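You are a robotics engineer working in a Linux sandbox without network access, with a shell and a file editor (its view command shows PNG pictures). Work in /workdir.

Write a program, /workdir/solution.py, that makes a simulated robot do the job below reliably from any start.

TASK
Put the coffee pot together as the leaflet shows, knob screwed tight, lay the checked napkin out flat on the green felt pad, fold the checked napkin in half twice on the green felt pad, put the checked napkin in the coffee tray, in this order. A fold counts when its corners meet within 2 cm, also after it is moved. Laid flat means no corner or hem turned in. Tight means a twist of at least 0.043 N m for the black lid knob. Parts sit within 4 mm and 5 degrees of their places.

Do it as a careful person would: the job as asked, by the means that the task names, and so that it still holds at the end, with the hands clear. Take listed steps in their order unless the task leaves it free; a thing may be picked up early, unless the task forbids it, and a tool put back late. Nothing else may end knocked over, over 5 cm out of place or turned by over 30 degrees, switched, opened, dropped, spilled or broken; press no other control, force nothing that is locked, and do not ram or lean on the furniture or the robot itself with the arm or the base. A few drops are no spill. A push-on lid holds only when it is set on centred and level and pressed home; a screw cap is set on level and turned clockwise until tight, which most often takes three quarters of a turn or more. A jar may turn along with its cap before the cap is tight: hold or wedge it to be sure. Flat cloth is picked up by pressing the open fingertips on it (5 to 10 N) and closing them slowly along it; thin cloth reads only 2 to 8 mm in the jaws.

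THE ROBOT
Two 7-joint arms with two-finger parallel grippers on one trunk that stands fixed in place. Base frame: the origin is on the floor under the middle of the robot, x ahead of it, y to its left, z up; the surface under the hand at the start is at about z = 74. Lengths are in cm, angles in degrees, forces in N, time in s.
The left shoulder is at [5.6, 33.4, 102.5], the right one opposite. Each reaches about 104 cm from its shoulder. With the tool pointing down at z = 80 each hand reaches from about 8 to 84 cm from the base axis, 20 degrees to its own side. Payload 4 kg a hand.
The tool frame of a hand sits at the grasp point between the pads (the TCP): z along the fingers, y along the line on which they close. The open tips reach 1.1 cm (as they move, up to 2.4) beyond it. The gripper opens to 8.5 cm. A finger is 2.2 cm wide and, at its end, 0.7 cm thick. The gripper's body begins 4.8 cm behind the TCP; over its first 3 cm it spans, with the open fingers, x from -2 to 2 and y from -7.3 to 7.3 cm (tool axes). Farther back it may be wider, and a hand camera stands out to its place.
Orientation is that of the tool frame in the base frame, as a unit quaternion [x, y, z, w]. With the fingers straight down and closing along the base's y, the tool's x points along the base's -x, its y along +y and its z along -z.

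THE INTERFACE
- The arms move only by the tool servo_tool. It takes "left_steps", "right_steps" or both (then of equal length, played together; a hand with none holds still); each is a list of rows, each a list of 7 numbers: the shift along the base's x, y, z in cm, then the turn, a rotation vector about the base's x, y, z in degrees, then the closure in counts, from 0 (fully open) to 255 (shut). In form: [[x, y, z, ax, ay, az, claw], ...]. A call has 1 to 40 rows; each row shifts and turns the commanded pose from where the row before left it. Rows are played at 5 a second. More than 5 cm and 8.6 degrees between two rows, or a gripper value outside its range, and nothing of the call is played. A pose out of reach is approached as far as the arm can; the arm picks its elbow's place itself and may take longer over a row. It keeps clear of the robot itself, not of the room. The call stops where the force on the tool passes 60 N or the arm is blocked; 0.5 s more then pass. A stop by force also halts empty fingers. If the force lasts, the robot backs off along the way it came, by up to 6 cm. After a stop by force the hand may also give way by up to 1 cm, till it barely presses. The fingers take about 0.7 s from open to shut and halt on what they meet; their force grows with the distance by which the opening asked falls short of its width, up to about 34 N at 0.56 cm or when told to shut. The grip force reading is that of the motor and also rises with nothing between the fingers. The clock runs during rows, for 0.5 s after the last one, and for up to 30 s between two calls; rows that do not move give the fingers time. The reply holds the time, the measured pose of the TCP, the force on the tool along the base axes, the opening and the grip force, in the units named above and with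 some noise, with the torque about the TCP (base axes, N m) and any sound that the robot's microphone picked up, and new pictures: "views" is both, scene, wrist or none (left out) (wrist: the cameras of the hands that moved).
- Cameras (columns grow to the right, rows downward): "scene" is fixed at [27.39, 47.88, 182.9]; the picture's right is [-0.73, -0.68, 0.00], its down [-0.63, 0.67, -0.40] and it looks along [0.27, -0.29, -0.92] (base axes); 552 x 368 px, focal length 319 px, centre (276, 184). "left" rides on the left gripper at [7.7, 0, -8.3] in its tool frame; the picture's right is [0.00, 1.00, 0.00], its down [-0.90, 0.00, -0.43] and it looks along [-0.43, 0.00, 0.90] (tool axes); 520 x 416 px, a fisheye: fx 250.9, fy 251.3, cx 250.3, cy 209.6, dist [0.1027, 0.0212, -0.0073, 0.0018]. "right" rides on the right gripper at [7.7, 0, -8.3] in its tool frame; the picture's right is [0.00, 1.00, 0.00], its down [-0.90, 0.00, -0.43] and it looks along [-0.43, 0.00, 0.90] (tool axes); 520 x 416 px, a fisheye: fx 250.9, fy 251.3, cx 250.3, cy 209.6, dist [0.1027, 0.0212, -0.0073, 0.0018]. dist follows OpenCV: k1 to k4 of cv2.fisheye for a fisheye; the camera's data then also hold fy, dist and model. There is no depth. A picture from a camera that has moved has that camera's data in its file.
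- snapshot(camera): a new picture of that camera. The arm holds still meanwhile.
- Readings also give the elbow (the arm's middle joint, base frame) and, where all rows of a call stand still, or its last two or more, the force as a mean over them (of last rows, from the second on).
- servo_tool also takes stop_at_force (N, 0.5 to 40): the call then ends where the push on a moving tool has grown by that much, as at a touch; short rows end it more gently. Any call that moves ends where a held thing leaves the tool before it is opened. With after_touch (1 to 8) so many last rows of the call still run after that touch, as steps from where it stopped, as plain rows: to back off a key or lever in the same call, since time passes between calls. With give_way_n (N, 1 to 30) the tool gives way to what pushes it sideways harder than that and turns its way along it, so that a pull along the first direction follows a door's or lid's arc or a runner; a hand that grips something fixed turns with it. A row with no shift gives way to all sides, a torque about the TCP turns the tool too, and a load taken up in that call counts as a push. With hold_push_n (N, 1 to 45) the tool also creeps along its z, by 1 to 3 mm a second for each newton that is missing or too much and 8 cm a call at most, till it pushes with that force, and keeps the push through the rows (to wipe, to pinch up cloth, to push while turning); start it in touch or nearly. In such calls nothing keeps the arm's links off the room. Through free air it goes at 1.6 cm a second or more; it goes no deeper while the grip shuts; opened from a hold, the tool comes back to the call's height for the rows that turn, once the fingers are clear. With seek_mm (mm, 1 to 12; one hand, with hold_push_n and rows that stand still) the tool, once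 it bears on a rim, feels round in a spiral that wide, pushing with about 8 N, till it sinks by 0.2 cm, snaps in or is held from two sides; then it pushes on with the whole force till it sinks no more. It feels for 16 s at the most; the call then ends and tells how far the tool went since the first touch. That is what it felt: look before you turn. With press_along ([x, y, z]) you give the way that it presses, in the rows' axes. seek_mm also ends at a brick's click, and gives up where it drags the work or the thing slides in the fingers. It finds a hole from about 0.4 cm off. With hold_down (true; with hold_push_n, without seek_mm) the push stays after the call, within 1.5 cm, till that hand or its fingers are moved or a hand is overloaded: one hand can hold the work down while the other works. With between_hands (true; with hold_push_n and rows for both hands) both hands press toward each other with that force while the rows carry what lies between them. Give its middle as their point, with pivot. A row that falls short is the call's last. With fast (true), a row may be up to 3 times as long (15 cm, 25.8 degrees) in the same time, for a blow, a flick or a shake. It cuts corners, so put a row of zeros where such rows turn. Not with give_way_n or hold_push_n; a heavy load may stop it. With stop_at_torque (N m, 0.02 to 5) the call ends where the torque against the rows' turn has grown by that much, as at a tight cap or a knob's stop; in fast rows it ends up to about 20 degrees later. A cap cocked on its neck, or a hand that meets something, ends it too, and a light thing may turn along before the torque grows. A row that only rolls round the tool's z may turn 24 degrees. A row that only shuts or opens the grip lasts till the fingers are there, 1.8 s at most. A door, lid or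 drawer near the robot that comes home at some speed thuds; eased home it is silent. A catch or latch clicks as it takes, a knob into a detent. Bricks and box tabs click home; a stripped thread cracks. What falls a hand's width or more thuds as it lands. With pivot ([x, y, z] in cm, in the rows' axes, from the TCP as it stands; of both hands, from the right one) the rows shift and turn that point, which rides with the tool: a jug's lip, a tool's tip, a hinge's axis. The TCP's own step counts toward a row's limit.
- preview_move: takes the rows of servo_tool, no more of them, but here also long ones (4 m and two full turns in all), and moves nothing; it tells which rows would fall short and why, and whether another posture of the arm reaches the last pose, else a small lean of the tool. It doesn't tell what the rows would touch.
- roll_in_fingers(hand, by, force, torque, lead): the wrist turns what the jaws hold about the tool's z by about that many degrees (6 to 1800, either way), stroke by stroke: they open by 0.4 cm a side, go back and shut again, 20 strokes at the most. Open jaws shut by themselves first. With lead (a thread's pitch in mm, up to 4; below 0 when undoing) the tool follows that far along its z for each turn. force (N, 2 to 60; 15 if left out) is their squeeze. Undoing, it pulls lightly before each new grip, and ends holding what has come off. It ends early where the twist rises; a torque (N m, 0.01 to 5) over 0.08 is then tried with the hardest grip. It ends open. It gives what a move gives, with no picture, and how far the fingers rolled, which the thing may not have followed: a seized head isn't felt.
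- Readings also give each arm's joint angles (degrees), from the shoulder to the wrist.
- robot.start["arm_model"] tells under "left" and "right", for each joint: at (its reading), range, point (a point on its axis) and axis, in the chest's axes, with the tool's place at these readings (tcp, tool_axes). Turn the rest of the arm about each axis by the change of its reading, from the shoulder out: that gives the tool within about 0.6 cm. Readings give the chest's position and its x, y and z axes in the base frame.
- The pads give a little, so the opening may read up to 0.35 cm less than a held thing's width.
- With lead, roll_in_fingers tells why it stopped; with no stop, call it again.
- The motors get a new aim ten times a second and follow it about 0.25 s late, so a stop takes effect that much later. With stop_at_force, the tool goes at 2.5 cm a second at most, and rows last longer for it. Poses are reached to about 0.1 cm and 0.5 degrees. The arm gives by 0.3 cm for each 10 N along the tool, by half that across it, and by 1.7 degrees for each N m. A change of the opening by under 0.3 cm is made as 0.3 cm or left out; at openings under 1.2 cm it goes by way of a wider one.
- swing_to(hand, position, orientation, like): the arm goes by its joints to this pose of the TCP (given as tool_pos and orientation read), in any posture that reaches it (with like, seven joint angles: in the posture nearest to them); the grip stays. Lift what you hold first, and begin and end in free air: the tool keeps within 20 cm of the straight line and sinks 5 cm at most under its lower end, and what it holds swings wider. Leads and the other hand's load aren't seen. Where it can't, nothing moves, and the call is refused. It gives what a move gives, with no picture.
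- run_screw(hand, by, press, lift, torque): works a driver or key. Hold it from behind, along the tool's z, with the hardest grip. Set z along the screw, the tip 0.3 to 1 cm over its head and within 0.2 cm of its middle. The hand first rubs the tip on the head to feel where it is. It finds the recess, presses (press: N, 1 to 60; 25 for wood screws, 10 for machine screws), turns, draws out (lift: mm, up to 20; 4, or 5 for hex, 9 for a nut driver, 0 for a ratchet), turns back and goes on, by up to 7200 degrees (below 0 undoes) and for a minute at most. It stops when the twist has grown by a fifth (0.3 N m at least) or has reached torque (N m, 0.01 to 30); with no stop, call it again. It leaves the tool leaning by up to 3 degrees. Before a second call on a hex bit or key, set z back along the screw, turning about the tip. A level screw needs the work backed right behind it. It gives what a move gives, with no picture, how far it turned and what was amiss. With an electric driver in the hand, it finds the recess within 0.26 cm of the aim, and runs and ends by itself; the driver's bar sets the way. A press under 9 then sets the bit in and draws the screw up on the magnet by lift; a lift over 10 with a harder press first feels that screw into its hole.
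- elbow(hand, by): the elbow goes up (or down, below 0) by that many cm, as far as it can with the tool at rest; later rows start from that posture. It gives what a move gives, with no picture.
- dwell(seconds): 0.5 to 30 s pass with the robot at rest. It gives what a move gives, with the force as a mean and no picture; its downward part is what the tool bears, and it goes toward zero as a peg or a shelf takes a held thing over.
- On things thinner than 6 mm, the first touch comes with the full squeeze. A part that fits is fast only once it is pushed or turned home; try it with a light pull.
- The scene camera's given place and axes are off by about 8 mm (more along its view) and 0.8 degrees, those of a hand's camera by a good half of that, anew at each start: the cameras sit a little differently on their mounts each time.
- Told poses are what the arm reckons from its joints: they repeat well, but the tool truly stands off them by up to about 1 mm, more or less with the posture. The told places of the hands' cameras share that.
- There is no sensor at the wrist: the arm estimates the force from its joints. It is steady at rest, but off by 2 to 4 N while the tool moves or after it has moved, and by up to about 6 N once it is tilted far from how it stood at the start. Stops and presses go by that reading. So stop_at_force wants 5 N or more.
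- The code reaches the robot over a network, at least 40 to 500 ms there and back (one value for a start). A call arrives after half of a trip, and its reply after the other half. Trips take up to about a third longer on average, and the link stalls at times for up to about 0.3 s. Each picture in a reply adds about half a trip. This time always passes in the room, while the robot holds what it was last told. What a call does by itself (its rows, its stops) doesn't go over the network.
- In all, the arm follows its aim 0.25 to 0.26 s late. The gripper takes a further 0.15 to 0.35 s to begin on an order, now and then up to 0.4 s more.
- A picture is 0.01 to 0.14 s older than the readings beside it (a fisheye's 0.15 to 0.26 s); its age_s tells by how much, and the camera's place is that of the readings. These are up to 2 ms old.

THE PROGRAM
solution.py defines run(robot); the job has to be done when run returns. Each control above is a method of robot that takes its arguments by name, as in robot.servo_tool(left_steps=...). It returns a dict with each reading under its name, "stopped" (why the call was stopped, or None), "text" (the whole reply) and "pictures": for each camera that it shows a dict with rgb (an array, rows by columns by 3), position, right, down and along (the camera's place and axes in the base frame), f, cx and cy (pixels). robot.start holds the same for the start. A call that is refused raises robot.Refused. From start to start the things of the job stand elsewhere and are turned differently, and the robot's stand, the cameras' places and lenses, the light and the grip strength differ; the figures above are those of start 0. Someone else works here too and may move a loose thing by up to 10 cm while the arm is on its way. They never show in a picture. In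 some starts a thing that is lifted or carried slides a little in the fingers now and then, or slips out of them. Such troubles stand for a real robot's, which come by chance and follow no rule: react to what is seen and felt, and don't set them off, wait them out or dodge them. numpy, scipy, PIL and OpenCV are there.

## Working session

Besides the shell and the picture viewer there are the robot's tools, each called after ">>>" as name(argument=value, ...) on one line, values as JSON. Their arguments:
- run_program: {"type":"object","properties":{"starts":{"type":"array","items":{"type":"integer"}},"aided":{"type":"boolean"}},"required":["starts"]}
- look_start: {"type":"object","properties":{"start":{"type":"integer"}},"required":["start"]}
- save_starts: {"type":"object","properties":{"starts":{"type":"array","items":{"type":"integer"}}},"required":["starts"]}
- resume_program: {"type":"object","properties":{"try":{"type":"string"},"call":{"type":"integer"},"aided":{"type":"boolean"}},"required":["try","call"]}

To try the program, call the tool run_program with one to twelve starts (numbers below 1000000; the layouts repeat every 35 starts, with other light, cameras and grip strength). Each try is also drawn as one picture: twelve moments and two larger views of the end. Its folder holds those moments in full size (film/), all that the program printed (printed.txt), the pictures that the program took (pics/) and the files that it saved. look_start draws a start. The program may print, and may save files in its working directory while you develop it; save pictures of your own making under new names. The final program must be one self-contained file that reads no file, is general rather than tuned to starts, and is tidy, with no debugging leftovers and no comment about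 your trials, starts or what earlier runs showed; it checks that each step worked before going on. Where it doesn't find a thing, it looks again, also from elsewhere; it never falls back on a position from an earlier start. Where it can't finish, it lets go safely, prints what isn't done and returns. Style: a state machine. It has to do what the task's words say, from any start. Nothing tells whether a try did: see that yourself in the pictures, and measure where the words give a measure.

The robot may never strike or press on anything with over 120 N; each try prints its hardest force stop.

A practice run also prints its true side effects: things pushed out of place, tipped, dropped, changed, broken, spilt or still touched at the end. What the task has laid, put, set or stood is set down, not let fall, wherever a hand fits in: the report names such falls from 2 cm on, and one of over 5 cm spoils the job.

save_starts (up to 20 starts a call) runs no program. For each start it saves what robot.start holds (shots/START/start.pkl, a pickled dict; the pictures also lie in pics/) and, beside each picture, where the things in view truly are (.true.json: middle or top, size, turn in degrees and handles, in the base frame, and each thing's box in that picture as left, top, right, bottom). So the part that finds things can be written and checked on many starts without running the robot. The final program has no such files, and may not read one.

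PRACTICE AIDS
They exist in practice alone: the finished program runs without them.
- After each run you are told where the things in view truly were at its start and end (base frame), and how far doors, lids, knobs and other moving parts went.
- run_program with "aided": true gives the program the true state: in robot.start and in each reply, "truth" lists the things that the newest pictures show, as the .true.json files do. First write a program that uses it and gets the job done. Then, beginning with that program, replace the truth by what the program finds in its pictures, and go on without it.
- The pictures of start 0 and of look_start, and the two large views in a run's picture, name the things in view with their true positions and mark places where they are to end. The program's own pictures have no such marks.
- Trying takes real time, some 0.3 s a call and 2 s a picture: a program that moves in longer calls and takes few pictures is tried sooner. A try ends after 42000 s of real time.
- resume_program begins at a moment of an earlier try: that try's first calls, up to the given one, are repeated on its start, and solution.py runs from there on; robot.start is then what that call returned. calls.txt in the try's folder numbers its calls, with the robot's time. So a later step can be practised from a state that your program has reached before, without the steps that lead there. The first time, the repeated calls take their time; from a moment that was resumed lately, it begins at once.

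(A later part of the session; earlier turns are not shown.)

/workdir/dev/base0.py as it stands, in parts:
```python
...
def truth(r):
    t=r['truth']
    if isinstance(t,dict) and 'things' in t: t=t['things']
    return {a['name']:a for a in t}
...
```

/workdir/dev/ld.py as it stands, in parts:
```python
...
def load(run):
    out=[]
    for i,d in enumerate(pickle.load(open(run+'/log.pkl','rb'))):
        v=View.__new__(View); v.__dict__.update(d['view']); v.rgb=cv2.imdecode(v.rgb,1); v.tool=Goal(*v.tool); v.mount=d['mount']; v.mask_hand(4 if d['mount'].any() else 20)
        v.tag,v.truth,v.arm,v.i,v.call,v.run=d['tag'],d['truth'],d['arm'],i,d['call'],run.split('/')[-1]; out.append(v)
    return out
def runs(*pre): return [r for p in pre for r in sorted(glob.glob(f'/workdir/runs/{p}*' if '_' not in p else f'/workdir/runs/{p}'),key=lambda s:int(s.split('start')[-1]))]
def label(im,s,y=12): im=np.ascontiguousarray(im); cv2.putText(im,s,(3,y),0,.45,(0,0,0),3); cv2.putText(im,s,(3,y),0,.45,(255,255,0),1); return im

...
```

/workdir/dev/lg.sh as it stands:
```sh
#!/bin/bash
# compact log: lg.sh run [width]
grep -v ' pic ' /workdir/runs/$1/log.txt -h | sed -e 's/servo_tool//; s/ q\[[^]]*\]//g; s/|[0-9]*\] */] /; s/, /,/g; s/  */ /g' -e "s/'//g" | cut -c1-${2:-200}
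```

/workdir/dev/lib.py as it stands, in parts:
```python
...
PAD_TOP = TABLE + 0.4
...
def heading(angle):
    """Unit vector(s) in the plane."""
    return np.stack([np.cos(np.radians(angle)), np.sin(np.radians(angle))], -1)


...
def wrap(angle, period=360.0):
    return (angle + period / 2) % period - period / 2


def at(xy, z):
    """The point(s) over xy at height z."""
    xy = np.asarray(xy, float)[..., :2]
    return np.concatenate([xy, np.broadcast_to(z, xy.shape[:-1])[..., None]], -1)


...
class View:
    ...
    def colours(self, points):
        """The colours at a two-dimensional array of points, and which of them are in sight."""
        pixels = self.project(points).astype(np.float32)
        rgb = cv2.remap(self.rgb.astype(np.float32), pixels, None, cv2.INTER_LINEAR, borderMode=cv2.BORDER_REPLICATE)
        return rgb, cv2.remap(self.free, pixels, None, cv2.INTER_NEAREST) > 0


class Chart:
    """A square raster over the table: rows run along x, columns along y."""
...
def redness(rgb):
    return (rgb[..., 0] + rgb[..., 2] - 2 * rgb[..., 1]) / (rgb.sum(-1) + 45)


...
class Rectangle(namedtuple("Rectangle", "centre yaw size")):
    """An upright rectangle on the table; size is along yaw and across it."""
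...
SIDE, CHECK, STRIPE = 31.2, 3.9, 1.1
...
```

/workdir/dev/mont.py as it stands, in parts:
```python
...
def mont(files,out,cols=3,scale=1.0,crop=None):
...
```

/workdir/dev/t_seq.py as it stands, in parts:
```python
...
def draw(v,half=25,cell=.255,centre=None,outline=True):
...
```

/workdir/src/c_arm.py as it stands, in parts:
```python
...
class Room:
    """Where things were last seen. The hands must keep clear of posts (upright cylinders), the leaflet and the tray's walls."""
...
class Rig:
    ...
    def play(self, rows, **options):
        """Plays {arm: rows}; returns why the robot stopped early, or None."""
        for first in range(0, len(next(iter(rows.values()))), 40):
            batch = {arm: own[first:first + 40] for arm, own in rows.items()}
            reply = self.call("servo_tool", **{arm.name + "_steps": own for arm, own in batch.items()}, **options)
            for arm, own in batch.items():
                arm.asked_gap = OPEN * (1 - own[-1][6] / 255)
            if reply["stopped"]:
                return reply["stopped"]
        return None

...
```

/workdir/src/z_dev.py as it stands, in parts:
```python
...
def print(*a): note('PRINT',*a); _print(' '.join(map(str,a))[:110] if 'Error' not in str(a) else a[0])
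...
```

```bash
cd /workdir; for s in 13 15; do dev/lg.sh 066_start$s 230 | grep -E '\] (FOLD0|astray|TRIAL)' | cut -c1-210| head -13; done; grep KEEP runs/066_start13/log.txt | cut -c1-150;  grep KEEP runs/066_start15/log.txt | cut -c1-150; cat dev/t_c.py dev/t_all.py dev/ld.py
```

```text
[351] FOLD0 gaps 43.56 hems [31.08 31. 31.24 31.56] miss [0.78 0.52 0.52 0.67] 0.54 [[71.7 -2.3 74.5] [72.6 28.5 74.5] [41.2 28.6 74.5] [41.4 -1.9 74.5]]
[351] astray [7.77 0.83] Rectangle(centre=array([56.76386891,13.23538751]),yaw=0.3237942568996459,size=array([31.15821808,31.28356759]))
[372] FOLD0 gaps 43.37 hems [28.32 30.77 28.32 32.33] miss [1.39 0.51 0.46 0.37] 0.45 [[64.7 -2.8 74.5] [65.2 28.1 74.5] [35.5 28. 72.3] [34.3 -2.3 73.2]]
[372] astray [0.76 0.37] Rectangle(centre=array([49.58842357,12.49209442]),yaw=0.9744337934680232,size=array([31.2 ,31.54782423]))
[391] FOLD0 gaps 43.19 hems [27.69 30.94 28.08 31.89] miss [0.89 0.57 0.48 0.43] 0.41 [[64.1 -3. 74.5] [65. 28. 74.5] [35.5 28.2 72.2] [34.1 -2.1 72.4]]
[391] astray [0.11 0.12] Rectangle(centre=array([49.19852571,12.62235589]),yaw=0.03883621309111618,size=array([31.2 ,31.41338347]))
[411] TRIAL in [6.99,6.97] [[64.1 -3. 74.5] [65. 28. 74.5] [35.5 28.2 72.2] [34.1 -2.1 72.4]]
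[418] TRIAL shut [0.0,0.16] [[64.1 -3. 74.5] [65. 28. 74.5] [35.6 28.2 72.2] [33.2 -2.1 74.5]]
[450] FOLD0 gaps 43.59 hems [27.76 30.88 28.17 31.85] miss [1.13 0.53 0.53 0.35] 0.44 [[64.1 -3. 74.5] [65. 28. 74.5] [35.6 28.2 72.2] [33.8 -2.4 72.8]]
[450] astray [0.1 0.09] Rectangle(centre=array([49.22857418,12.63258606]),yaw=-0.10069862725435996,size=array([31.2 ,31.36489157]))
[470] TRIAL in [6.99,6.99] [[64.1 -3. 74.5] [65. 28. 74.5] [35.6 28.2 72.2] [33.8 -2.4 72.8]]
[477] TRIAL shut [0.0,0.16] [[64.1 -3. 74.5] [65. 28. 74.5] [35.6 28.2 72.2] [33.2 -2.1 74.6]]
[509] FOLD0 gaps 43.59 hems [27.69 30.75 28.11 31.66] miss [0.83 0.45 0.49 0.42] 0.39 [[64.1 -3. 74.5] [65. 28. 74.5] [35.6 28.2 72.2] [33.8 -2.4 72.8]]
[335] FOLD0 gaps 43.10 hems [31.27 31.2 30.94 30.8 ] miss [0.45 0.5 0.56 0.38] 0.32 [[ 43.3 -10.8 74.5] [ 74. -11.2 76.2] [ 74.5 18.8 75.5] [ 43.9 19.6 74.5]]
[335] astray [10.49 1.6 ] Rectangle(centre=array([59.2265151 , 3.83305844]),yaw=-1.6459833791545009,size=array([31.10090334,31.00263758]))
[352] FOLD0 gaps 42.60 hems [27.21 31.02 27.13 31.13] miss [0.4 0.57 0.54 0.38] 0.25 [[ 34.4 -12.3 72.5] [ 64.4 -12.1 76.2] [ 64.4 17.8 75.4] [ 35. 18.2 72.2]]
[352] astray [0.31 0.28] Rectangle(centre=array([49.29827297, 2.60504798]),yaw=-0.9034070720319676,size=array([31.2 ,31.07335233]))
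[370] TRIAL in [7.03,7.03] [[ 34.4 -12.3 72.5] [ 64.4 -12.1 76.2] [ 64.4 17.8 75.4] [ 35. 18.2 72.2]]
[375] TRIAL shut [0.0,0.15] [[ 33.6 -12.1 74.9] [ 64.4 -12.1 76.2] [ 64.4 17.8 75.4] [ 35.1 18.2 72.2]]
[401] FOLD0 gaps 42.73 hems [27.28 31.08 26.9 31.08] miss [0.38 0.53 0.61 0.19] 0.24 [[ 34.2 -12.3 72.6] [ 64.4 -12.1 76.2] [ 64.4 17.8 75.4] [ 35.1 18.2 72.2]]
[401] astray [0.19 0.19] Rectangle(centre=array([49.21981714, 2.65212063]),yaw=-0.7670677781712811,size=array([31.2 ,31.08110935]))
[418] TRIAL in [6.96,6.99] [[ 34.2 -12.3 72.6] [ 64.4 -12.1 76.2] [ 64.4 17.8 75.4] [ 35.1 18.2 72.2]]
[423] TRIAL shut [0.0,0.15] [[ 33.6 -12.1 74.9] [ 64.4 -12.1 76.2] [ 64.4 17.8 75.4] [ 35.1 18.2 72.2]]
[448] FOLD0 gaps 42.80 hems [27.25 31.08 26.88 31.1 ] miss [0.43 0.59 0.52 0.21] 0.26 [[ 34.2 -12.4 72.6] [ 64.4 -12.1 76.2] [ 64.4 17.8 75.4] [ 35.1 18.2 72.2]]
[448] astray [0.18 0.18] Rectangle(centre=array([49.2148464 , 2.67899218]),yaw=-0.7374217279093784,size=array([31.2 ,31.08565444]))
[465] TRIAL in [6.96,6.99] [[ 34.2 -12.4 72.6] [ 64.4 -12.1 76.2] [ 64.4 17.8 75.4] [ 35.1 18.2 72.2]]
[58|50] KEEP {'pad': [[57.94866885654689, 15.132395163785077], -0.14690904747354294, [38.86254498480301, 38.3759856887774]], 'tray': [[74.121497398189
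[50|46] KEEP {'pad': [[58.00728418833278, 5.25085076778966], -0.12150920710123639, [38.95005068937926, 38.43470329834363]], 'tray': [[88.7366547885088
from t_seq import *
V=[v for r in runs(*sys.argv[1:]) for v in load(r)]
T=[v for a in('left','right') for v in V if v.tag=='trial' and v.arm==a]
mont([label(v.rgb[60:400,70:430].copy(),f'{v.arm} {v.call}') for v in T+V[-1:]]+[draw(v,18,.1,outline=False)[0][10:350,:360] for v in V if 'look_at_cloth' in v.tag][-1:],'/workdir/dev/o.png',5,1.0)
from t_seq import *
V=[v for r in runs(sys.argv[1]) for v in load(r)][int(sys.argv[2]):int(sys.argv[3])]
mont([label(v.rgb.copy(),f'{v.arm} {v.call} {v.tag[:30]}') for v in V],'/workdir/dev/o.png',4,.85)
import pickle,glob,sys
sys.path.insert(0,'/workdir/dev')
import builtins; builtins.note=lambda *a:None
from lib import *
import lib
from mont import mont
np.set_printoptions(precision=2,suppress=True,linewidth=200)
def load(run):
    out=[]
    for i,d in enumerate(pickle.load(open(run+'/log.pkl','rb'))):
        v=View.__new__(View); v.__dict__.update(d['view']); v.rgb=cv2.imdecode(v.rgb,1); v.tool=Goal(*v.tool); v.mount=d['mount']; v.mask_hand(4 if d['mount'].any() else 20)
        v.tag,v.truth,v.arm,v.i,v.call,v.run=d['tag'],d['truth'],d['arm'],i,d['call'],run.split('/')[-1]; out.append(v)
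    return out
def runs(*pre): return [r for p in pre for r in sorted(glob.glob(f'/workdir/runs/{p}*' if '_' not in p else f'/workdir/runs/{p}'),key=lambda s:int(s.split('start')[-1]))]
def label(im,s,y=12): im=np.ascontiguousarray(im); cv2.putText(im,s,(3,y),0,.45,(0,0,0),3); cv2.putText(im,s,(3,y),0,.45,(255,255,0),1); return im

def loadcal(run):
    V=load(run); M=pickle.load(open('/workdir/dev/mounts.pkl','rb'))
    for v in V:
        if not v.mount.any(): v.remount(M[run.split('start')[-1],v.arm][0]); v.mask_hand(4)
    return V
def disp(a): return np.ascontiguousarray(np.clip(a,0,255).astype(np.uint8)[::-1,::-1])
```

```bash
cd /workdir/dev; cat > t_tmp.py <<'E'
from t_seq import *
ims=[]
for r in ('066_start13','066_start15'):
    V=load(runs(r)[0]); k=[i for i,v in enumerate(V) if v.tag=='trial'][0]
    for v in V[k-3:k]: ims.append(label(v.rgb[30:400,60:440].copy(),f'{v.arm} {v.call}'))
    for v in (V[k],V[k+2]): ims.append(label(v.rgb[30:400,60:440].copy(),f'{v.arm} {v.call}'))
mont(ims,'o.png',5,1.0)
E
python3 t_tmp.py
```

```text
(no output)
```

View /workdir/dev/o.png

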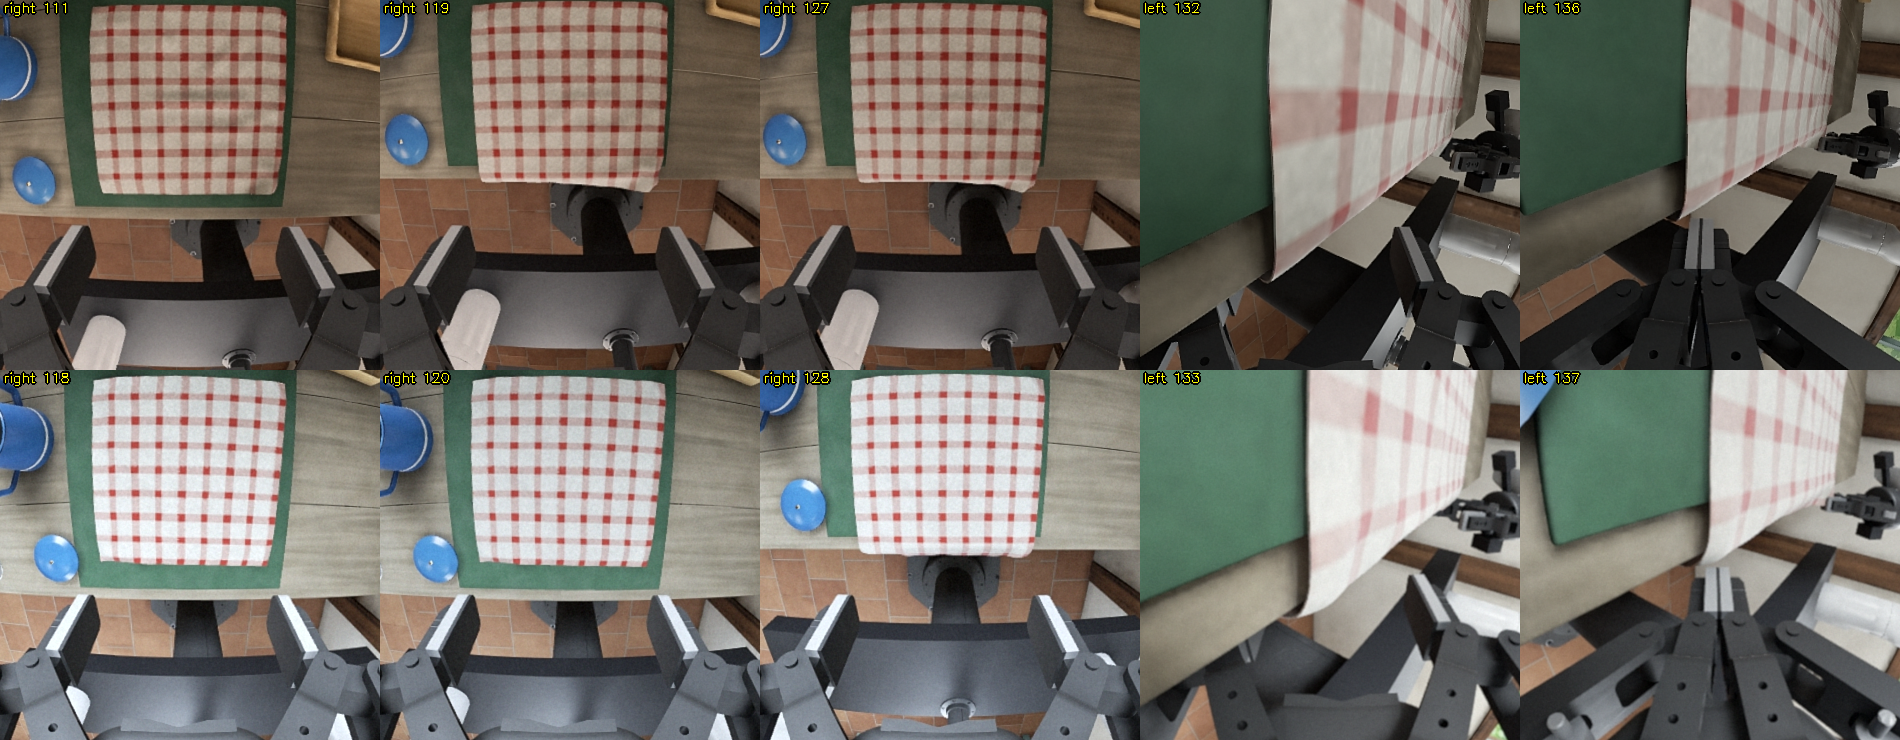

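```bash
cd /workdir/dev; sed -i 's/iron/smooth/g' t_sq.py; cat t_sq.py; python3 t_sq.py 066; cd ..; for s in 8 10 11 14 17 19; do dev/lg.sh 066_start$s 230 | grep -E '\] (TRIAL (shut|towed)|TRAY|FOLD2)' | tail -4| sed 's/hems.*miss[^]]*\]//; s/Rectangle.*yaw=/yaw /'| cut -c1-190; done
```

```text
import re,sys
from ld import *
for r in runs(*sys.argv[1:]):
    out=[]; C=None
    for l in open(r+'/log.txt'):
        if 'FLAT' in l or 'FOLD0' in l or 'PRINT Spreading' in l: out.append('END@'+l[1:l.index('|')]); break
        if 'CLOTH' in l:
            out.append(l.split('open ')[1].split()[0]); C=np.array(eval(l[l.index('[['):])) if '[[' in l else None
        if 'PAIR' in l or ' ONE ' in l:
            tips=re.findall(r'array\(\[([^\]]*)\]\), inward=([-\d.e]+), likeness=([\d.]+)',l); s=''
            for t in tips:
                if C is None: s+='C' if float(t[2])>.55 else 'x'; continue
                d=norm(C[:,:2]-np.array(eval(t[0]))); s+=str(np.argmin(d)) if d.min()<2 else 'x'
            out.append('<'+s+('' if 'ONE' in l else tv)+'>')
        if '] plan ' in l: tv='T' if 'True' in l else 'F'
        if 'STRETCH' in l: out[-1]+='s'+l.split('STRETCH ')[1][:4]
        if 'STATE smooth' in l: out.append('smooth')
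        if 'STATE square' in l: out.append('sq')
        if 'PRINT' in l: out.append('!'+l.split(': ')[-1][4:14].strip())
    print(r.split('/')[-1],' '.join(out))
066_start8 0.23 <1> 0.39 <xxT>s33.3 0.58 <23T> !fingers do 0.59 <32T> !fingers do 0.63 <32T> !fingers do 0.64 <32T>s24.9 0.88 <01T> !fingers do 0.89 <10T>s28.2 0.88 <23T>s27.8 0.99 smooth 1.00 END@449
066_start9 0.18 <1> 0.32 <xxF> !fingers do 0.32 <1xF>s28.1 0.41 <1xT>s40.6 0.46 <12T>s28.3 0.78 <23T> !fingers do 0.79 <23T> !fingers do 0.77 <23T>s28.5 0.98 END@432
066_start10 0.31 <1xT>s30.1 0.81 <03T>s29.4 0.99 sq 0.98 smooth 0.98 END@196
066_start11 0.20 <3> 0.61 <03F> !lear way f 0.61 <03F>s28.5 0.98 smooth 0.99 sq 0.98 smooth 0.98 END@236
066_start12 0.23 <1> 0.40 <32T>s23.6 0.83 <01T>s29.7 0.96 smooth 0.98 sq 0.96 smooth 0.98 sq 0.96 <23T>s28.5 0.98 smooth 0.98 END@357
066_start13 0.24 <1> 0.39 <xxT>s28.6 0.65 <21T> !fingers do 0.68 <23T>s28.1 0.87 <01T>s28.4 0.98 smooth 0.99 sq 0.98 END@351
066_start14 0.28 <x> 0.33 <32F>s18.3 0.76 <03T> !fingers do 0.78 <30T>s27.7 0.97 smooth 0.98 smooth 0.98 END@266
066_start15 0.26 <x> 0.36 <xxF>s29.0 0.61 <0xT> !fingers do 0.62 <0xT>s21.9 0.86 <21T> !fingers do 0.86 <21T>s28.6 0.98 smooth 0.98 END@335
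066_start16 0.26 <0> 0.32 <0xT>s39.0 0.51 <21T>s26.4 0.85 <03T>s26.6 0.88 <21T>s27.3 0.97 smooth 0.98 sq 0.97 smooth 0.99 sq 1.00 <03T>s27.2 0.98 smooth 1.00 sq 1.00 smooth 1.00 sq 0.99 <21T>s28.7 0.98 smooth 0.98 smooth 0.98 <03T>s29.0 !ing the co
066_start17 0.21 <x> 0.54 <xxF> !lear way f 0.54 <xxF>s30.5 0.68 <30T> !fingers do 0.70 <03T>s27.2 0.89 <21T>s28.1 1.00 smooth 1.00 END@378
066_start18 0.25 <0> 0.35 <01T>s27.4 !move fell 0.97 smooth 0.98 sq 0.95 <23T>s28.5 0.89 <01T>s28.7 1.00 smooth 1.00 smooth 1.00 <32T>s28.0 0.98 smooth 0.98 END@448
066_start19 0.23 <1> 0.39 <x3F>s41.8 0.63 <0xT>s28.9 0.94 <12T> !fingers do 0.94 <12T> !fingers do 0.94 <21T>s28.4 0.97 smooth 0.99 sq 0.99 END@358
[666] FOLD2 gaps 1.21  0.17 [[ 33.9 -17.4 72.2] [ 34.1 -16.4 72.4] [ 34.3 -16.3 72.5] [ 33.9 -17.4 72.4]]
[682] TRIAL shut [1.56,0.28] [[ 32.8 -16.9 75.2] [ 33.3 -16.1 74.6] [ 33.5 -16. 74.4] [ 32.7 -17. 75.4]]
[698] TRIAL towed [1.56,0.28] [[ 87.6 -36.4 81.9] [ 88.2 -36. 80.9] [ 88.4 -35.8 80.7] [ 87.6 -36.6 81.7]]
[709] TRAY 1.81 [[ 92.2 -38.1 75.1] [ 92.4 -37.3 75.3] [ 92.8 -36.9 75.4] [ 91.6 -38.2 75. ]] 259.47 -1.20 [-0.57 0.14] yaw -15.068527221679688,size=array([16.38946915,17.1248264
[453] FOLD2 gaps 2.51  0.18 [[39.5 -1.2 71.1] [39.3 -0.3 73.4] [38.5 -2.6 72.8] [38.5 -2.2 73.1]]
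[470] TRIAL shut [1.6,0.53] [[38.1 -0.9 74.3] [39.3 -0.2 74.1] [38. -2.4 75.5] [38.2 -2. 75.5]]
[485] TRIAL towed [1.6,0.27] [[ 88. -28.6 81.1] [ 88.2 -27.7 79.9] [ 87.2 -28.5 82.5] [ 87.3 -28.6 82.1]]
[497] TRAY 2.62 [[ 92.7 -28.5 74.6] [ 91.1 -27.6 75.1] [ 93.7 -27.6 74.8] [ 92.9 -28.5 75. ]] 242.10 -1.20 [0.08 1.63] yaw 17.447162628173828,size=array([15.22573853,16.79574013]
[478] FOLD2 gaps 1.81  0.80 [[ 33.9 -17.7 73.7] [ 33.1 -17.3 73. ] [ 33.7 -16.9 73.1] [ 33.8 -16. 73.1]]
[496] TRIAL shut [1.6,0.36] [[ 33.6 -17.2 75.6] [ 32.8 -16.9 75.5] [ 33.3 -16.5 74.9] [ 33.5 -15.6 74.3]]
[512] TRIAL towed [1.6,0.29] [[ 94.2 -36.6 82.2] [ 94.4 -37.1 82.5] [ 94.7 -36.6 81.8] [ 95.5 -36.7 80.9]]
[524] TRAY 0.97 [[100.6 -35.4 75.3] [101.3 -35.7 74.7] [100.8 -35.4 74.7] [100.8 -35.7 74.6]] 248.42 -1.20 [1.29 1.55] yaw 37.971588134765625,size=array([16.13354874,16.28930092]
[501] FOLD2 gaps 1.88  0.22 [[ 34.8 -16.2 73.2] [ 33.9 -16.2 73.1] [ 33.8 -17.6 72.5] [ 33.3 -17.3 72.9]]
[517] TRIAL shut [1.6,0.32] [[ 34.4 -16. 74.5] [ 33.6 -15.9 74.5] [ 33.1 -17.2 75.4] [ 32.5 -17. 75.4]]
[532] TRIAL towed [1.6,0.28] [[ 82.2 -45.5 80.4] [ 82.1 -46.3 80.5] [ 81.7 -46.6 82.1] [ 81.7 -47.4 81.6]]
[543] TRAY 2.72 [[ 86. -46.6 74.6] [ 85.8 -47.3 74.6] [ 85.7 -48. 74.6] [ 84.3 -48.7 74.9]] 267.39 -1.80 [-0.39 -0.13] yaw -4.899101257324219,size=array([17.20833588,17.11865997]
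[640] FOLD2 gaps 2.40  0.26 [[34.2 -7.2 72.2] [33.8 -7.2 73.5] [34.4 -6.2 71.4] [33.5 -6.1 72.2]]
[658] TRIAL shut [1.6,0.31] [[33.1 -6.8 75.6] [33.4 -6.9 75.7] [33. -5.8 74.8] [32.7 -5.9 75. ]]
[673] TRIAL towed [1.6,0.28] [[ 79.1 -37.2 82.3] [ 79. -36.9 82.3] [ 79.3 -37.5 81.4] [ 79.2 -37.8 81.7]]
[685] TRAY 0.81 [[ 83.1 -38.8 75. ] [ 82.9 -38.9 75.4] [ 83. -38.9 74.6] [ 82.9 -39.3 75.1]] 284.49 -1.20 [0.33 0.11] yaw 8.130102157592773,size=array([19.11309242,18.01000786]))
[596] FOLD2 gaps 2.52  0.29 [[34. -1.6 72.5] [33.6 -0.4 72.3] [34.3 -2.6 73.3] [33.6 -2.5 73. ]]
[613] TRIAL shut [1.61,0.28] [[33.3 -1.2 74.7] [33.9 -0.4 72. ] [33.8 -2.3 75.6] [33.1 -2.2 75.6]]
[627] TRIAL towed [1.61,0.23] [[ 89.6 -25. 81.2] [ 71. -17.3 75.9] [ 88.9 -24.7 82. ] [ 89.2 -25.3 82.2]]
[639] TRAY 22.79 [[ 93.2 -22.2 74.6] [ 71. -17.3 75.9] [ 91.5 -24.9 75.1] [ 92.9 -23.6 75.4]] 223.99 -1.20 [-2.28 -0.87] yaw 27.897319793701172,size=array([16.26689148,15.5104837
```

```bash
cd /workdir/dev; cat > t_tmp.py <<'E'
from t_seq import *
ims=[]
for r,a in (('066_start10',0),('066_start18',0),('066_start18',1),('066_start19',0)):
    V=load(runs(r)[0]); k=[i for i,v in enumerate(V) if v.tag=='trial'][0]
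    for v in (V[k+a],V[k+2+a],V[k+4+a],V[k+6+a]): ims.append(label(v.rgb[60:400,70:430].copy(),f'{r} {v.arm} {v.call}'))
    ims.append(draw(V[k+8],18,.1,outline=False)[0][10:350,:360])
mont(ims,'o.png',5,1.0)
E
python3 t_tmp.py
```

```text
(no output)
```

View /workdir/dev/o.png

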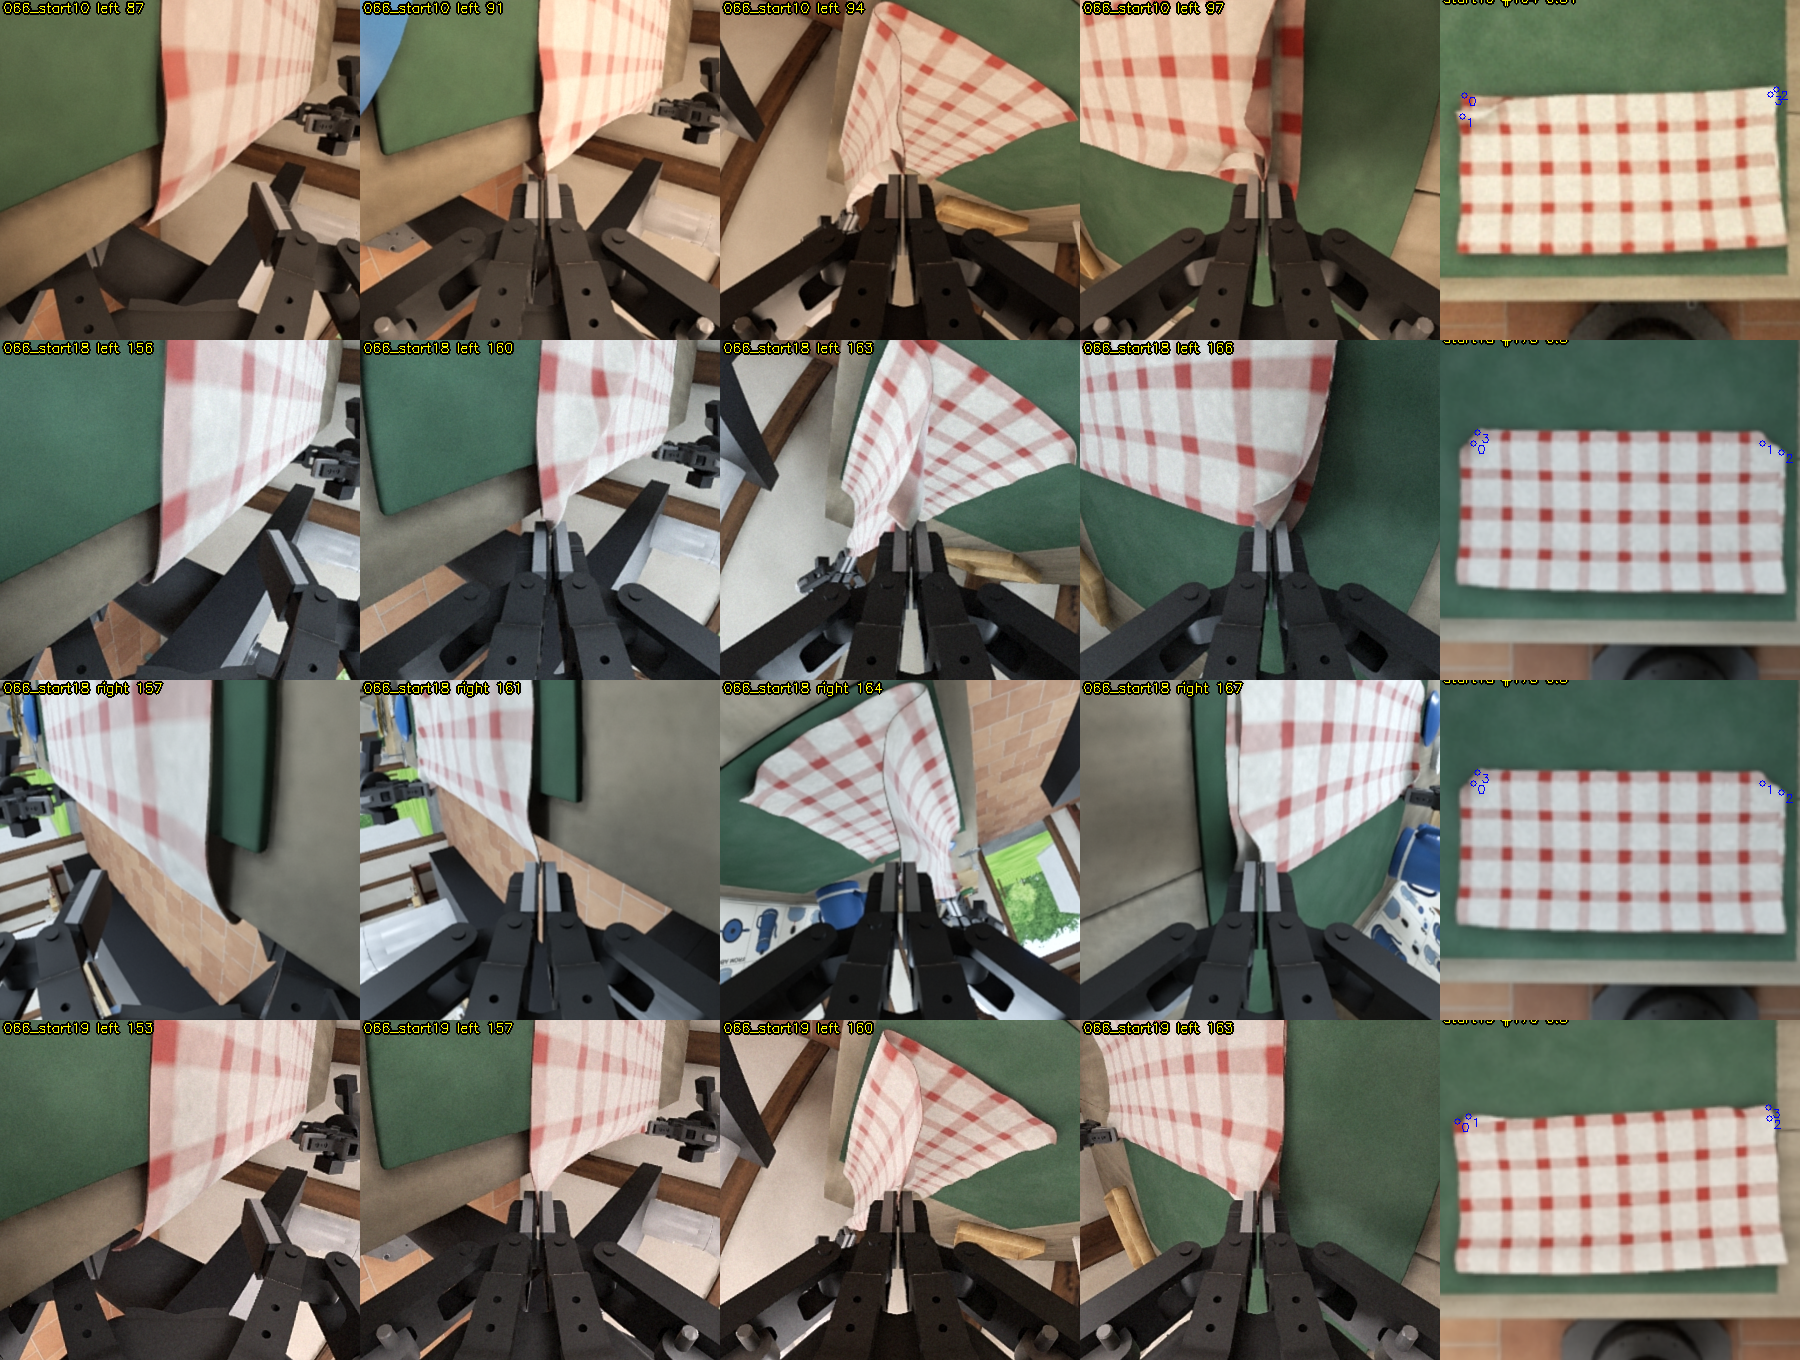

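```bash
cd /workdir/dev; cat t_seq.py | head -30; cat > t_lat.py <<'E'
from t_seq import *
import re
def room_of(r):
    K=eval([l for l in open(r+'/log.txt') if 'KEEP' in l][0].split('KEEP ')[1]); room=Room()
    room.pad=Rectangle(*map(np.array,K['pad'])); room.tray=Rectangle(*map(np.array,K['tray'])); return room
def crossing(views, near, yaw, heights=(0.1,), half=4.5):
    local = Chart((0, 0), half, 0.15).xy
    best=(0,)
    for height in heights:
        sums = 0
        angles = yaw+np.arange(-8,8.1,1.)[:,None]+[0,90]
        ways=heading(angles)
        offs=local @ heading(np.array([yaw,yaw+90]))
        for view in views:
            rgb, seen = view.colours(at(near + offs, PAD_TOP + height))
            w = seen*np.cos(np.pi/2*local/half).prod(-1)
            red = redness(rgb); red=red-np.average(red,weights=w); red/=np.sqrt(np.average(red**2,weights=w))
            sums = sums+np.einsum('ij,ijak->ak',red*w,np.exp(2j*np.pi*np.einsum('ijd,akd->ijak',offs,ways)/CHECK))/w.sum()/len(views)
        k=np.abs(sums).argmax(0); s=sums[k,[0,1]]
        if np.abs(s).sum()>best[0]: best=(np.abs(s).sum(),near+np.linalg.solve(ways[k,[0,1]],np.angle(s)/2/np.pi*CHECK),angles[k,[0,1]]-[0,90],height)
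    return best
if __name__=='__main__':
  for r in runs(*sys.argv[1:]):
    V=load(r); room=room_of(r)
    ks=[i for i,v in enumerate(V) if v.tag.startswith('<dictcomp>') or v.tag.startswith('carry')][::2]
    for f,k in enumerate(ks):
        if k+4>=len(V) or V[k+2].tag!='trial': continue
        before,top,down,after=V[k-5],V[k:k+2],V[k+2:k+4],V[k+4]
        T=np.array(top[0].truth['checked napkin']['own_corners']); far=T[T[:,2]<77]; far=far[np.argsort(-far[:,1])]
        if f==0:
            for j,side in enumerate((1,-1)):
                n=far[j,:2]-[5,5*side]
                a=crossing([top[j]],n,0); b=crossing(top,n,0,np.arange(0,.6,.05))
                print(r[-7:],'F1',side,'%.2f'%a[0],wrap(a[1]-far[j,:2],CHECK),a[2],'| both %.2f'%b[0],wrap(b[1]-far[j,:2],CHECK),b[2],'%.2f'%b[3],'z',far[j,2])
        else:
            c=far[:,:2].mean(0); n=c-[5,-6]; b=crossing(top,n,0,np.arange(0,1.3,.05))
            T0=np.array(before.truth['checked napkin']['own_corners']); c0=T0[np.argsort(-T0[:,0])[:2],:2].mean(0)
            a=crossing([before],c0-[5,-6],0,[b[3]])
            print(r[-7:],'F2 both %.2f'%b[0],wrap(b[1]-c,CHECK),b[2],'%.2f'%b[3],'| before %.2f'%a[0],wrap(a[1]-c0,CHECK),a[2])
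E
python3 t_lat.py 066
```

```text
from ld import *
def padof(v): return Rectangle(np.array(v.truth['green felt pad']['top'][:2]),0,np.array([39,38.5]))
def roomof(v):
    r=Room(); r.pad=padof(v); t=v.truth['coffee tray']; r.tray=Rectangle(np.array(t.get('top',t.get('centre'))[:2]),t['yaw'],TRAY_SIZE); return r
def clothof(v): return Cloth(v,np.array(v.truth['checked napkin']['centre'][:2]),roomof(v))
def draw(v,half=25,cell=.255,centre=None,outline=True):
    t=v.truth['checked napkin']; ch=Chart(t['centre'] if centre is None else centre,half,cell)
    im=disp(v.colours(at(ch.xy,74.5))[0])
    def px(p): i,j=im.shape[0]-1-(np.asarray(p)[:2]-ch.corner)/ch.cell; return int(round(j)),int(round(i))
    if outline:
        try:
            c=clothof(v)
            for p in c.outline[::3]: cv2.circle(im,px(p),0,(255,255,0))
        except Trouble: pass
    for k,c in enumerate(t['own_corners']):
        p=px(v.on_plane(v.project(np.array(c)),74.5)); cv2.circle(im,p,3,(0,0,255),1); cv2.putText(im,str(k),(p[0]+4,p[1]+10),0,.4,(0,0,255),1)
    return label(im,f"{v.run[4:]} #{v.call} {t['lies_open']}"),px
if __name__=='__main__':
    rows=[[draw(v)[0] for v in load(r) if 'look_at_cloth' in v.tag][int(sys.argv[1]):int(sys.argv[2])] for r in runs(*sys.argv[3:])]
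    n=max(map(len,rows)); mont([im for r in rows for im in r+[rows[0][0]*0]*(n-len(r))],'/workdir/dev/o.png',n,1)
_start8 F1 1 0.76 [0.98 1.09] [-4.  0.] | both 0.68 [1.06 1.17] [0. 0.] 0.15 z 75.1
_start8 F1 -1 0.75 [ 1.18 -0.16] [4. 2.] | both 0.34 [ 0.52 -0.33] [-5.  1.] 0.30 z 75.8
_start8 F2 both 0.76 [0.91 0.36] [0. 0.] 0.30 | before 0.73 [0.74 0.36] [0. 1.]
start10 F1 1 0.72 [-0.54 -0.44] [-1.  1.] | both 0.73 [-0.46 -0.4 ] [-1.  2.] 0.10 z 75.5
start10 F1 -1 0.74 [0.08 1.9 ] [4. 3.] | both 0.73 [0.03 1.87] [5. 0.] 0.05 z 76.2
start10 F2 both 0.74 [-0.13 -1.66] [2. 1.] 0.20 | before 0.71 [-0.16 -1.58] [2. 1.]
start11 F1 1 0.73 [-0.71  1.33] [-6. -3.] | both 0.72 [-0.75  1.45] [-7. -1.] 0.15 z 75.2
start11 F1 -1 0.72 [0.02 0.36] [ 2. -2.] | both 0.74 [-0.05  0.37] [2. 0.] 0.15 z 74.5
start11 F2 both 0.74 [ 0.91 -0.57] [ 2. -1.] 0.30 | before 0.72 [ 0.81 -0.73] [3. 0.]
start14 F1 1 0.74 [-0.07  0.16] [-3. -4.] | both 0.74 [-0.32  0.31] [-3. -2.] 0.20 z 74.9
start14 F1 -1 0.75 [-0.29 -1.13] [ 2. -1.] | both 0.69 [-0.06 -1.25] [ 2. -2.] 0.15 z 76.1
start14 F2 both 0.73 [-0.48 -1.14] [ 0. -2.] 0.25 | before 0.71 [-0.45 -1.42] [0. 0.]
start17 F1 1 0.78 [0.56 1.07] [-1.  2.] | both 0.57 [0.7  1.08] [2. 3.] 0.05 z 74.5
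start17 F1 -1 0.79 [0.64 0.1 ] [3. 4.] | both 0.82 [0.67 0.07] [4. 2.] 0.05 z 74.7
start17 F2 both 0.79 [1.25 0.65] [ 0. -2.] 0.20 | before 0.76 [1.28 0.28] [2. 0.]
start18 F1 1 0.76 [1.5  0.87] [-5. -5.] | both 0.69 [1.54 0.74] [-8. -3.] 0.00 z 75.8
start18 F1 -1 0.78 [ 1.58 -1.39] [ 1. -2.] | both 0.55 [ 1.93 -1.29] [ 3. -4.] 0.00 z 76.3
start18 F2 both 0.64 [ 1.09 -1.03] [ 1. -2.] 0.25 | before 0.74 [ 0.74 -1.31] [3. 1.]
start19 F1 1 0.76 [0.71 0.46] [-4. -1.] | both 0.52 [0.65 0.6 ] [-1. -1.] 0.20 z 75.5
start19 F1 -1 0.77 [ 1.42 -1.44] [3. 0.] | both 0.64 [ 1.48 -1.26] [7. 0.] 0.00 z 75.4
start19 F2 both 0.72 [0.07 0.9 ] [ 1. -2.] 0.20 | before 0.71 [-0.05  0.88] [2. 0.]
```

```bash
cd /workdir; grep -h '] far_end' runs/05*/log.txt runs/06*/log.txt | cut -d']' -f2- | paste - - | head -30; for s in 9 12; do dev/lg.sh 066_start$s 250 | grep -B3 'PRINT carry'; grep -B1 'PRINT carry' runs/066_start$s/log.txt | head -1 | grep -o 'q\[[^]]*\]'; done
```

```text
 far_end [ 1.88 -0.88 -2.44] 45 45	 far_end [ 1.59 -0.06  1.4 ] 69 91
 far_end [ 1.23 -0.22  0.84] 52 56	 far_end [ 2.13 -1.72  5.23] 59 77
 far_end [ 0.61 -0.15 -0.83] 51 59	 far_end [ 1.7  -1.19  2.27] 68 87
 far_end [0.83 0.19 0.07] 54 59	 far_end [ 1.3   0.23 -2.3 ] 54 57
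 far_end [ 0.79 -0.69 -3.99] 73 89	 far_end [0.5  0.69 1.92] 59 59
 far_end [ 1.24  0.99 -1.99] 87 89	 far_end [ 0.88  0.4  -1.69] 52 59
 far_end [ 0.72  1.98 -3.71] 60 83	 far_end [ 0.84 -1.12  1.91] 53 59
 far_end [ 1.69  0.09 -2.01] 60 89	 far_end [ 1.43  0.55 -0.1 ] 52 59
 far_end [ 0.85  0.41 -0.14] 82 89	 far_end [ 0.84 -0.47 -2.17] 57 59
[508] #176 |l [54.03,16.24,80.67] F[-2.4,-1.2,0.8] T-0.01 g0.17 E34 |r [52.61,-14.11,79.57] F[0.7,0.7,0.1] T0.04 g0.17 E-31 
[509] #177 |l [54.13,16.35,80.56] F[-1.0,-0.4,1.4] T-0.15 g0.17 E34 |r [52.62,-14.11,79.57] F[0.7,0.6,0.2] T0.04 g0.17 E-31 
[510] #178 |l [54.12,16.32,80.56] F[-0.9,-0.4,1.1] T-0.13 g0.17 E34 |r [52.56,-14.16,79.59] F[0.9,0.9,1.5] T0.09 g0.17 E-31 
[510] PRINT carry: the move fell short
q[176, -44, 154, 95, 14, 43, -175]
q[5, 50, 13, 103, -69, 60, -113]
[430] #152 |l [54.34,17.68,79.21] F[0.5,-0.6,0.2] T0.14 g0.17 E33 |r [54.84,-12.77,78.43] F[-0.1,0.1,0.0] T-0.05 g0.17 E-30 
[434] #153 |l [54.55,17.78,79.03] F[0.0,-0.3,-0.1] T-0.04 g0.17 E33 |r [55.19,-12.82,78.02] F[0.4,-0.4,1.1] T-0.05 g0.17 E-30 
[435] #154 |l [55.06,18.09,78.71] F[-0.7,-1.4,1.3] T0.15 g0.17 E33 |r [55.65,-12.73,77.41] F[1.3,3.4,0.2] T0.11 g0.17 E-30 
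[435] PRINT carry: the move fell short
q[176, -47, 155, 93, 18, 43, -175]
q[6, 55, 13, 97, -71, 61, -121]
```

```bash
cd /workdir; for s in 9 17 8 10 18; do echo "== $s"; grep -A22 -m1 'STATE grip_end' runs/066_start$s/log.txt | grep -v ' pic ' | grep '|l' | sed -E 's/^[^#]*//; s/ F\[[^]]*\] T[-0-9.]* g[0-9.]*//g; s/, /,/g; s/servo_tool//' | cut -c1-170; done
```

```text
== 9
#162 swing_to  |l [37.9,25.73,98.92] q[97,-68,82,122,18,52,-23] E71  
#164   |l [35.91,19.13,80.94] q[112,-78,115,135,39,19,-20] E70 |r [35.86,-13.59,80.9] q[-18,50,-8,136,-85,49,96] E-43  
#165   |l [34.03,15.37,73.6] q[124,-82,134,137,47,-1,-18] E67 |r [33.92,-9.79,73.62] q[-11,65,-8,137,-105,50,119] E-41  
#168   |l [34.08,18.5,75.84] q[115,-81,127,136,46,10,-18] E70 |r [34.02,-12.93,75.83] q[-16,60,-6,138,-96,49,113] E-44  
#169   |l [33.95,18.78,75.4] q[114,-82,128,136,46,10,-17] E70 |r [33.92,-13.17,75.52] q[-17,61,-6,138,-95,49,113] E-44  
#172   |l [44.84,18.32,87.17] q[132,-48,128,117,-16,35,-96] E55 |r [44.07,-13.04,87.05] q[1,34,5,119,-65,54,-58] E-33  
#175   |l [53.96,16.18,80.65] q[175,-44,154,96,14,42,-175] E34 |r [52.58,-14.02,79.54] q[4,51,12,103,-70,60,-113] E-31  
#176   |l [54.03,16.24,80.67] q[175,-44,154,96,14,42,-175] E34 |r [52.61,-14.11,79.57] q[4,50,12,103,-70,60,-113] E-31  
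#177   |l [54.13,16.35,80.56] q[175,-44,154,95,14,43,-175] E34 |r [52.62,-14.11,79.57] q[4,50,12,103,-70,60,-113] E-31  
#178   |l [54.12,16.32,80.56] q[176,-44,154,95,14,43,-175] E34 |r [52.56,-14.16,79.59] q[5,50,13,103,-69,60,-113] E-31  
== 17
#135 swing_to  |l [37.87,25.63,98.92] q[98,-67,83,122,18,52,-23] E71  
#137   |l [35.93,19.05,80.91] q[112,-77,116,135,39,18,-20] E70 |r [36.01,-14.05,80.89] q[-19,50,-7,136,-85,49,96] E-44  
#138   |l [33.99,15.34,73.65] q[124,-82,134,137,46,-1,-18] E66 |r [34.25,-10.15,73.74] q[-12,64,-8,137,-105,49,118] E-41  
#141   |l [34.04,18.25,75.68] q[116,-81,128,136,45,9,-17] E70 |r [34.13,-13.31,75.82] q[-17,60,-6,138,-95,49,113] E-44  
#142   |l [34.04,18.69,75.49] q[115,-82,127,136,46,11,-16] E70 |r [34.11,-13.59,75.44] q[-17,61,-6,137,-94,49,112] E-45  
#145   |l [44.08,18.51,87.04] q[131,-48,128,118,-16,34,-95] E55 |r [44.56,-13.13,87.09] q[2,35,7,118,-66,55,-58] E-33  
#148   |l [54.62,18.33,77.98] q[176,-48,151,94,28,45,-175] E34 |r [55.98,-11.87,77.05] q[7,56,13,96,-72,61,-123] E-29  
== 8
#175 swing_to  |l [37.82,15.53,98.89] q[-62,36,-67,126,-36,40,24] E55  
#177   |l [35.78,9.12,80.95] q[-44,74,-61,136,-33,-5,40] E62 |r [35.86,-23.81,80.91] q[-34,49,-6,130,-60,52,86] E-51  
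#178   |l [34.0,5.19,73.63] q[-39,93,-59,136,-26,-22,44] E60 |r [33.95,-19.83,73.64] q[-34,64,-11,133,-78,40,107] E-55  
#181   |l [33.85,8.31,75.85] q[-43,87,-58,138,-28,-16,44] E62 |r [34.04,-22.93,75.7] q[-36,59,-7,132,-68,45,99] E-55  
#182   |l [33.89,8.63,75.49] q[-44,86,-57,138,-28,-15,44] E62 |r [33.85,-23.33,75.45] q[-36,59,-7,131,-67,45,99] E-55  
#185   |l [44.73,8.26,86.99] q[-12,38,-22,117,-58,38,-70] E39 |r [44.94,-22.97,87.07] q[-6,37,16,114,-58,66,-53] E-36  
#188   |l [56.71,8.69,77.38] q[8,52,2,93,-56,45,-142] E29 |r [56.89,-22.5,77.25] q[0,58,22,92,-68,72,-119] E-33  
== 10
#83 swing_to  |l [42.77,30.8,98.9] q[-54,32,-30,107,-36,72,42] E52  
#85   |l [40.77,24.19,80.99] q[-48,55,-30,121,-43,40,61] E59 |r [40.95,-8.78,80.87] q[-7,50,-7,128,-90,50,88] E-38  
#86   |l [38.94,20.39,73.58] q[-48,70,-35,124,-47,23,72] E63 |r [39.02,-5.01,73.66] q[-2,63,-8,129,-107,50,106] E-35  
#89   |l [38.94,23.55,75.82] q[-50,64,-31,123,-44,31,68] E62 |r [39.05,-8.12,75.75] q[-6,58,-6,130,-98,50,101] E-37  
#90   |l [38.87,23.74,75.44] q[-50,65,-31,123,-43,31,69] E63 |r [39.02,-8.45,75.54] q[-6,59,-6,130,-98,51,101] E-38  
#93   |l [49.12,23.64,87.08] q[-17,40,0,105,-50,62,-63] E41 |r [49.51,-8.06,86.96] q[9,39,8,108,-67,57,-66] E-29  
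#96   |l [60.62,22.91,77.76] q[9,53,21,85,-50,58,-142] E29 |r [61.43,-7.89,77.24] q[12,60,15,83,-71,64,-134] E-26  
== 18
#152 swing_to  |l [38.11,35.79,98.96] q[89,-64,91,110,10,67,-4] E71  
#154   |l [36.07,29.28,80.89] q[98,-78,113,125,28,39,-1] E74 |r [35.72,-3.58,80.84] q[4,50,-5,137,-108,53,100] E-31  
#155   |l [34.08,25.43,73.65] q[103,-85,126,129,38,25,-1] E73 |r [33.92,0.19,73.65] q[13,64,-5,136,-122,59,113] E-25  
#158   |l [34.18,28.65,75.78] q[98,-83,121,127,35,33,1] E74 |r [34.0,-2.74,75.72] q[7,60,-4,138,-115,58,112] E-29  
#159   |l [34.12,28.83,75.43] q[98,-83,122,127,35,34,1] E74 |r [33.86,-3.15,75.51] q[7,61,-4,138,-116,59,113] E-29  
#162   |l [44.84,28.23,87.17] q[124,-47,135,111,-15,48,-86] E58 |r [44.62,-2.92,87.04] q[9,36,-4,116,-72,44,-65] E-30  
#165   |l [56.67,28.03,77.44] q[153,-53,159,92,-17,46,-153] E46 |r [55.6,-3.23,77.15] q[12,56,5,95,-73,52,-128] E-26  
```

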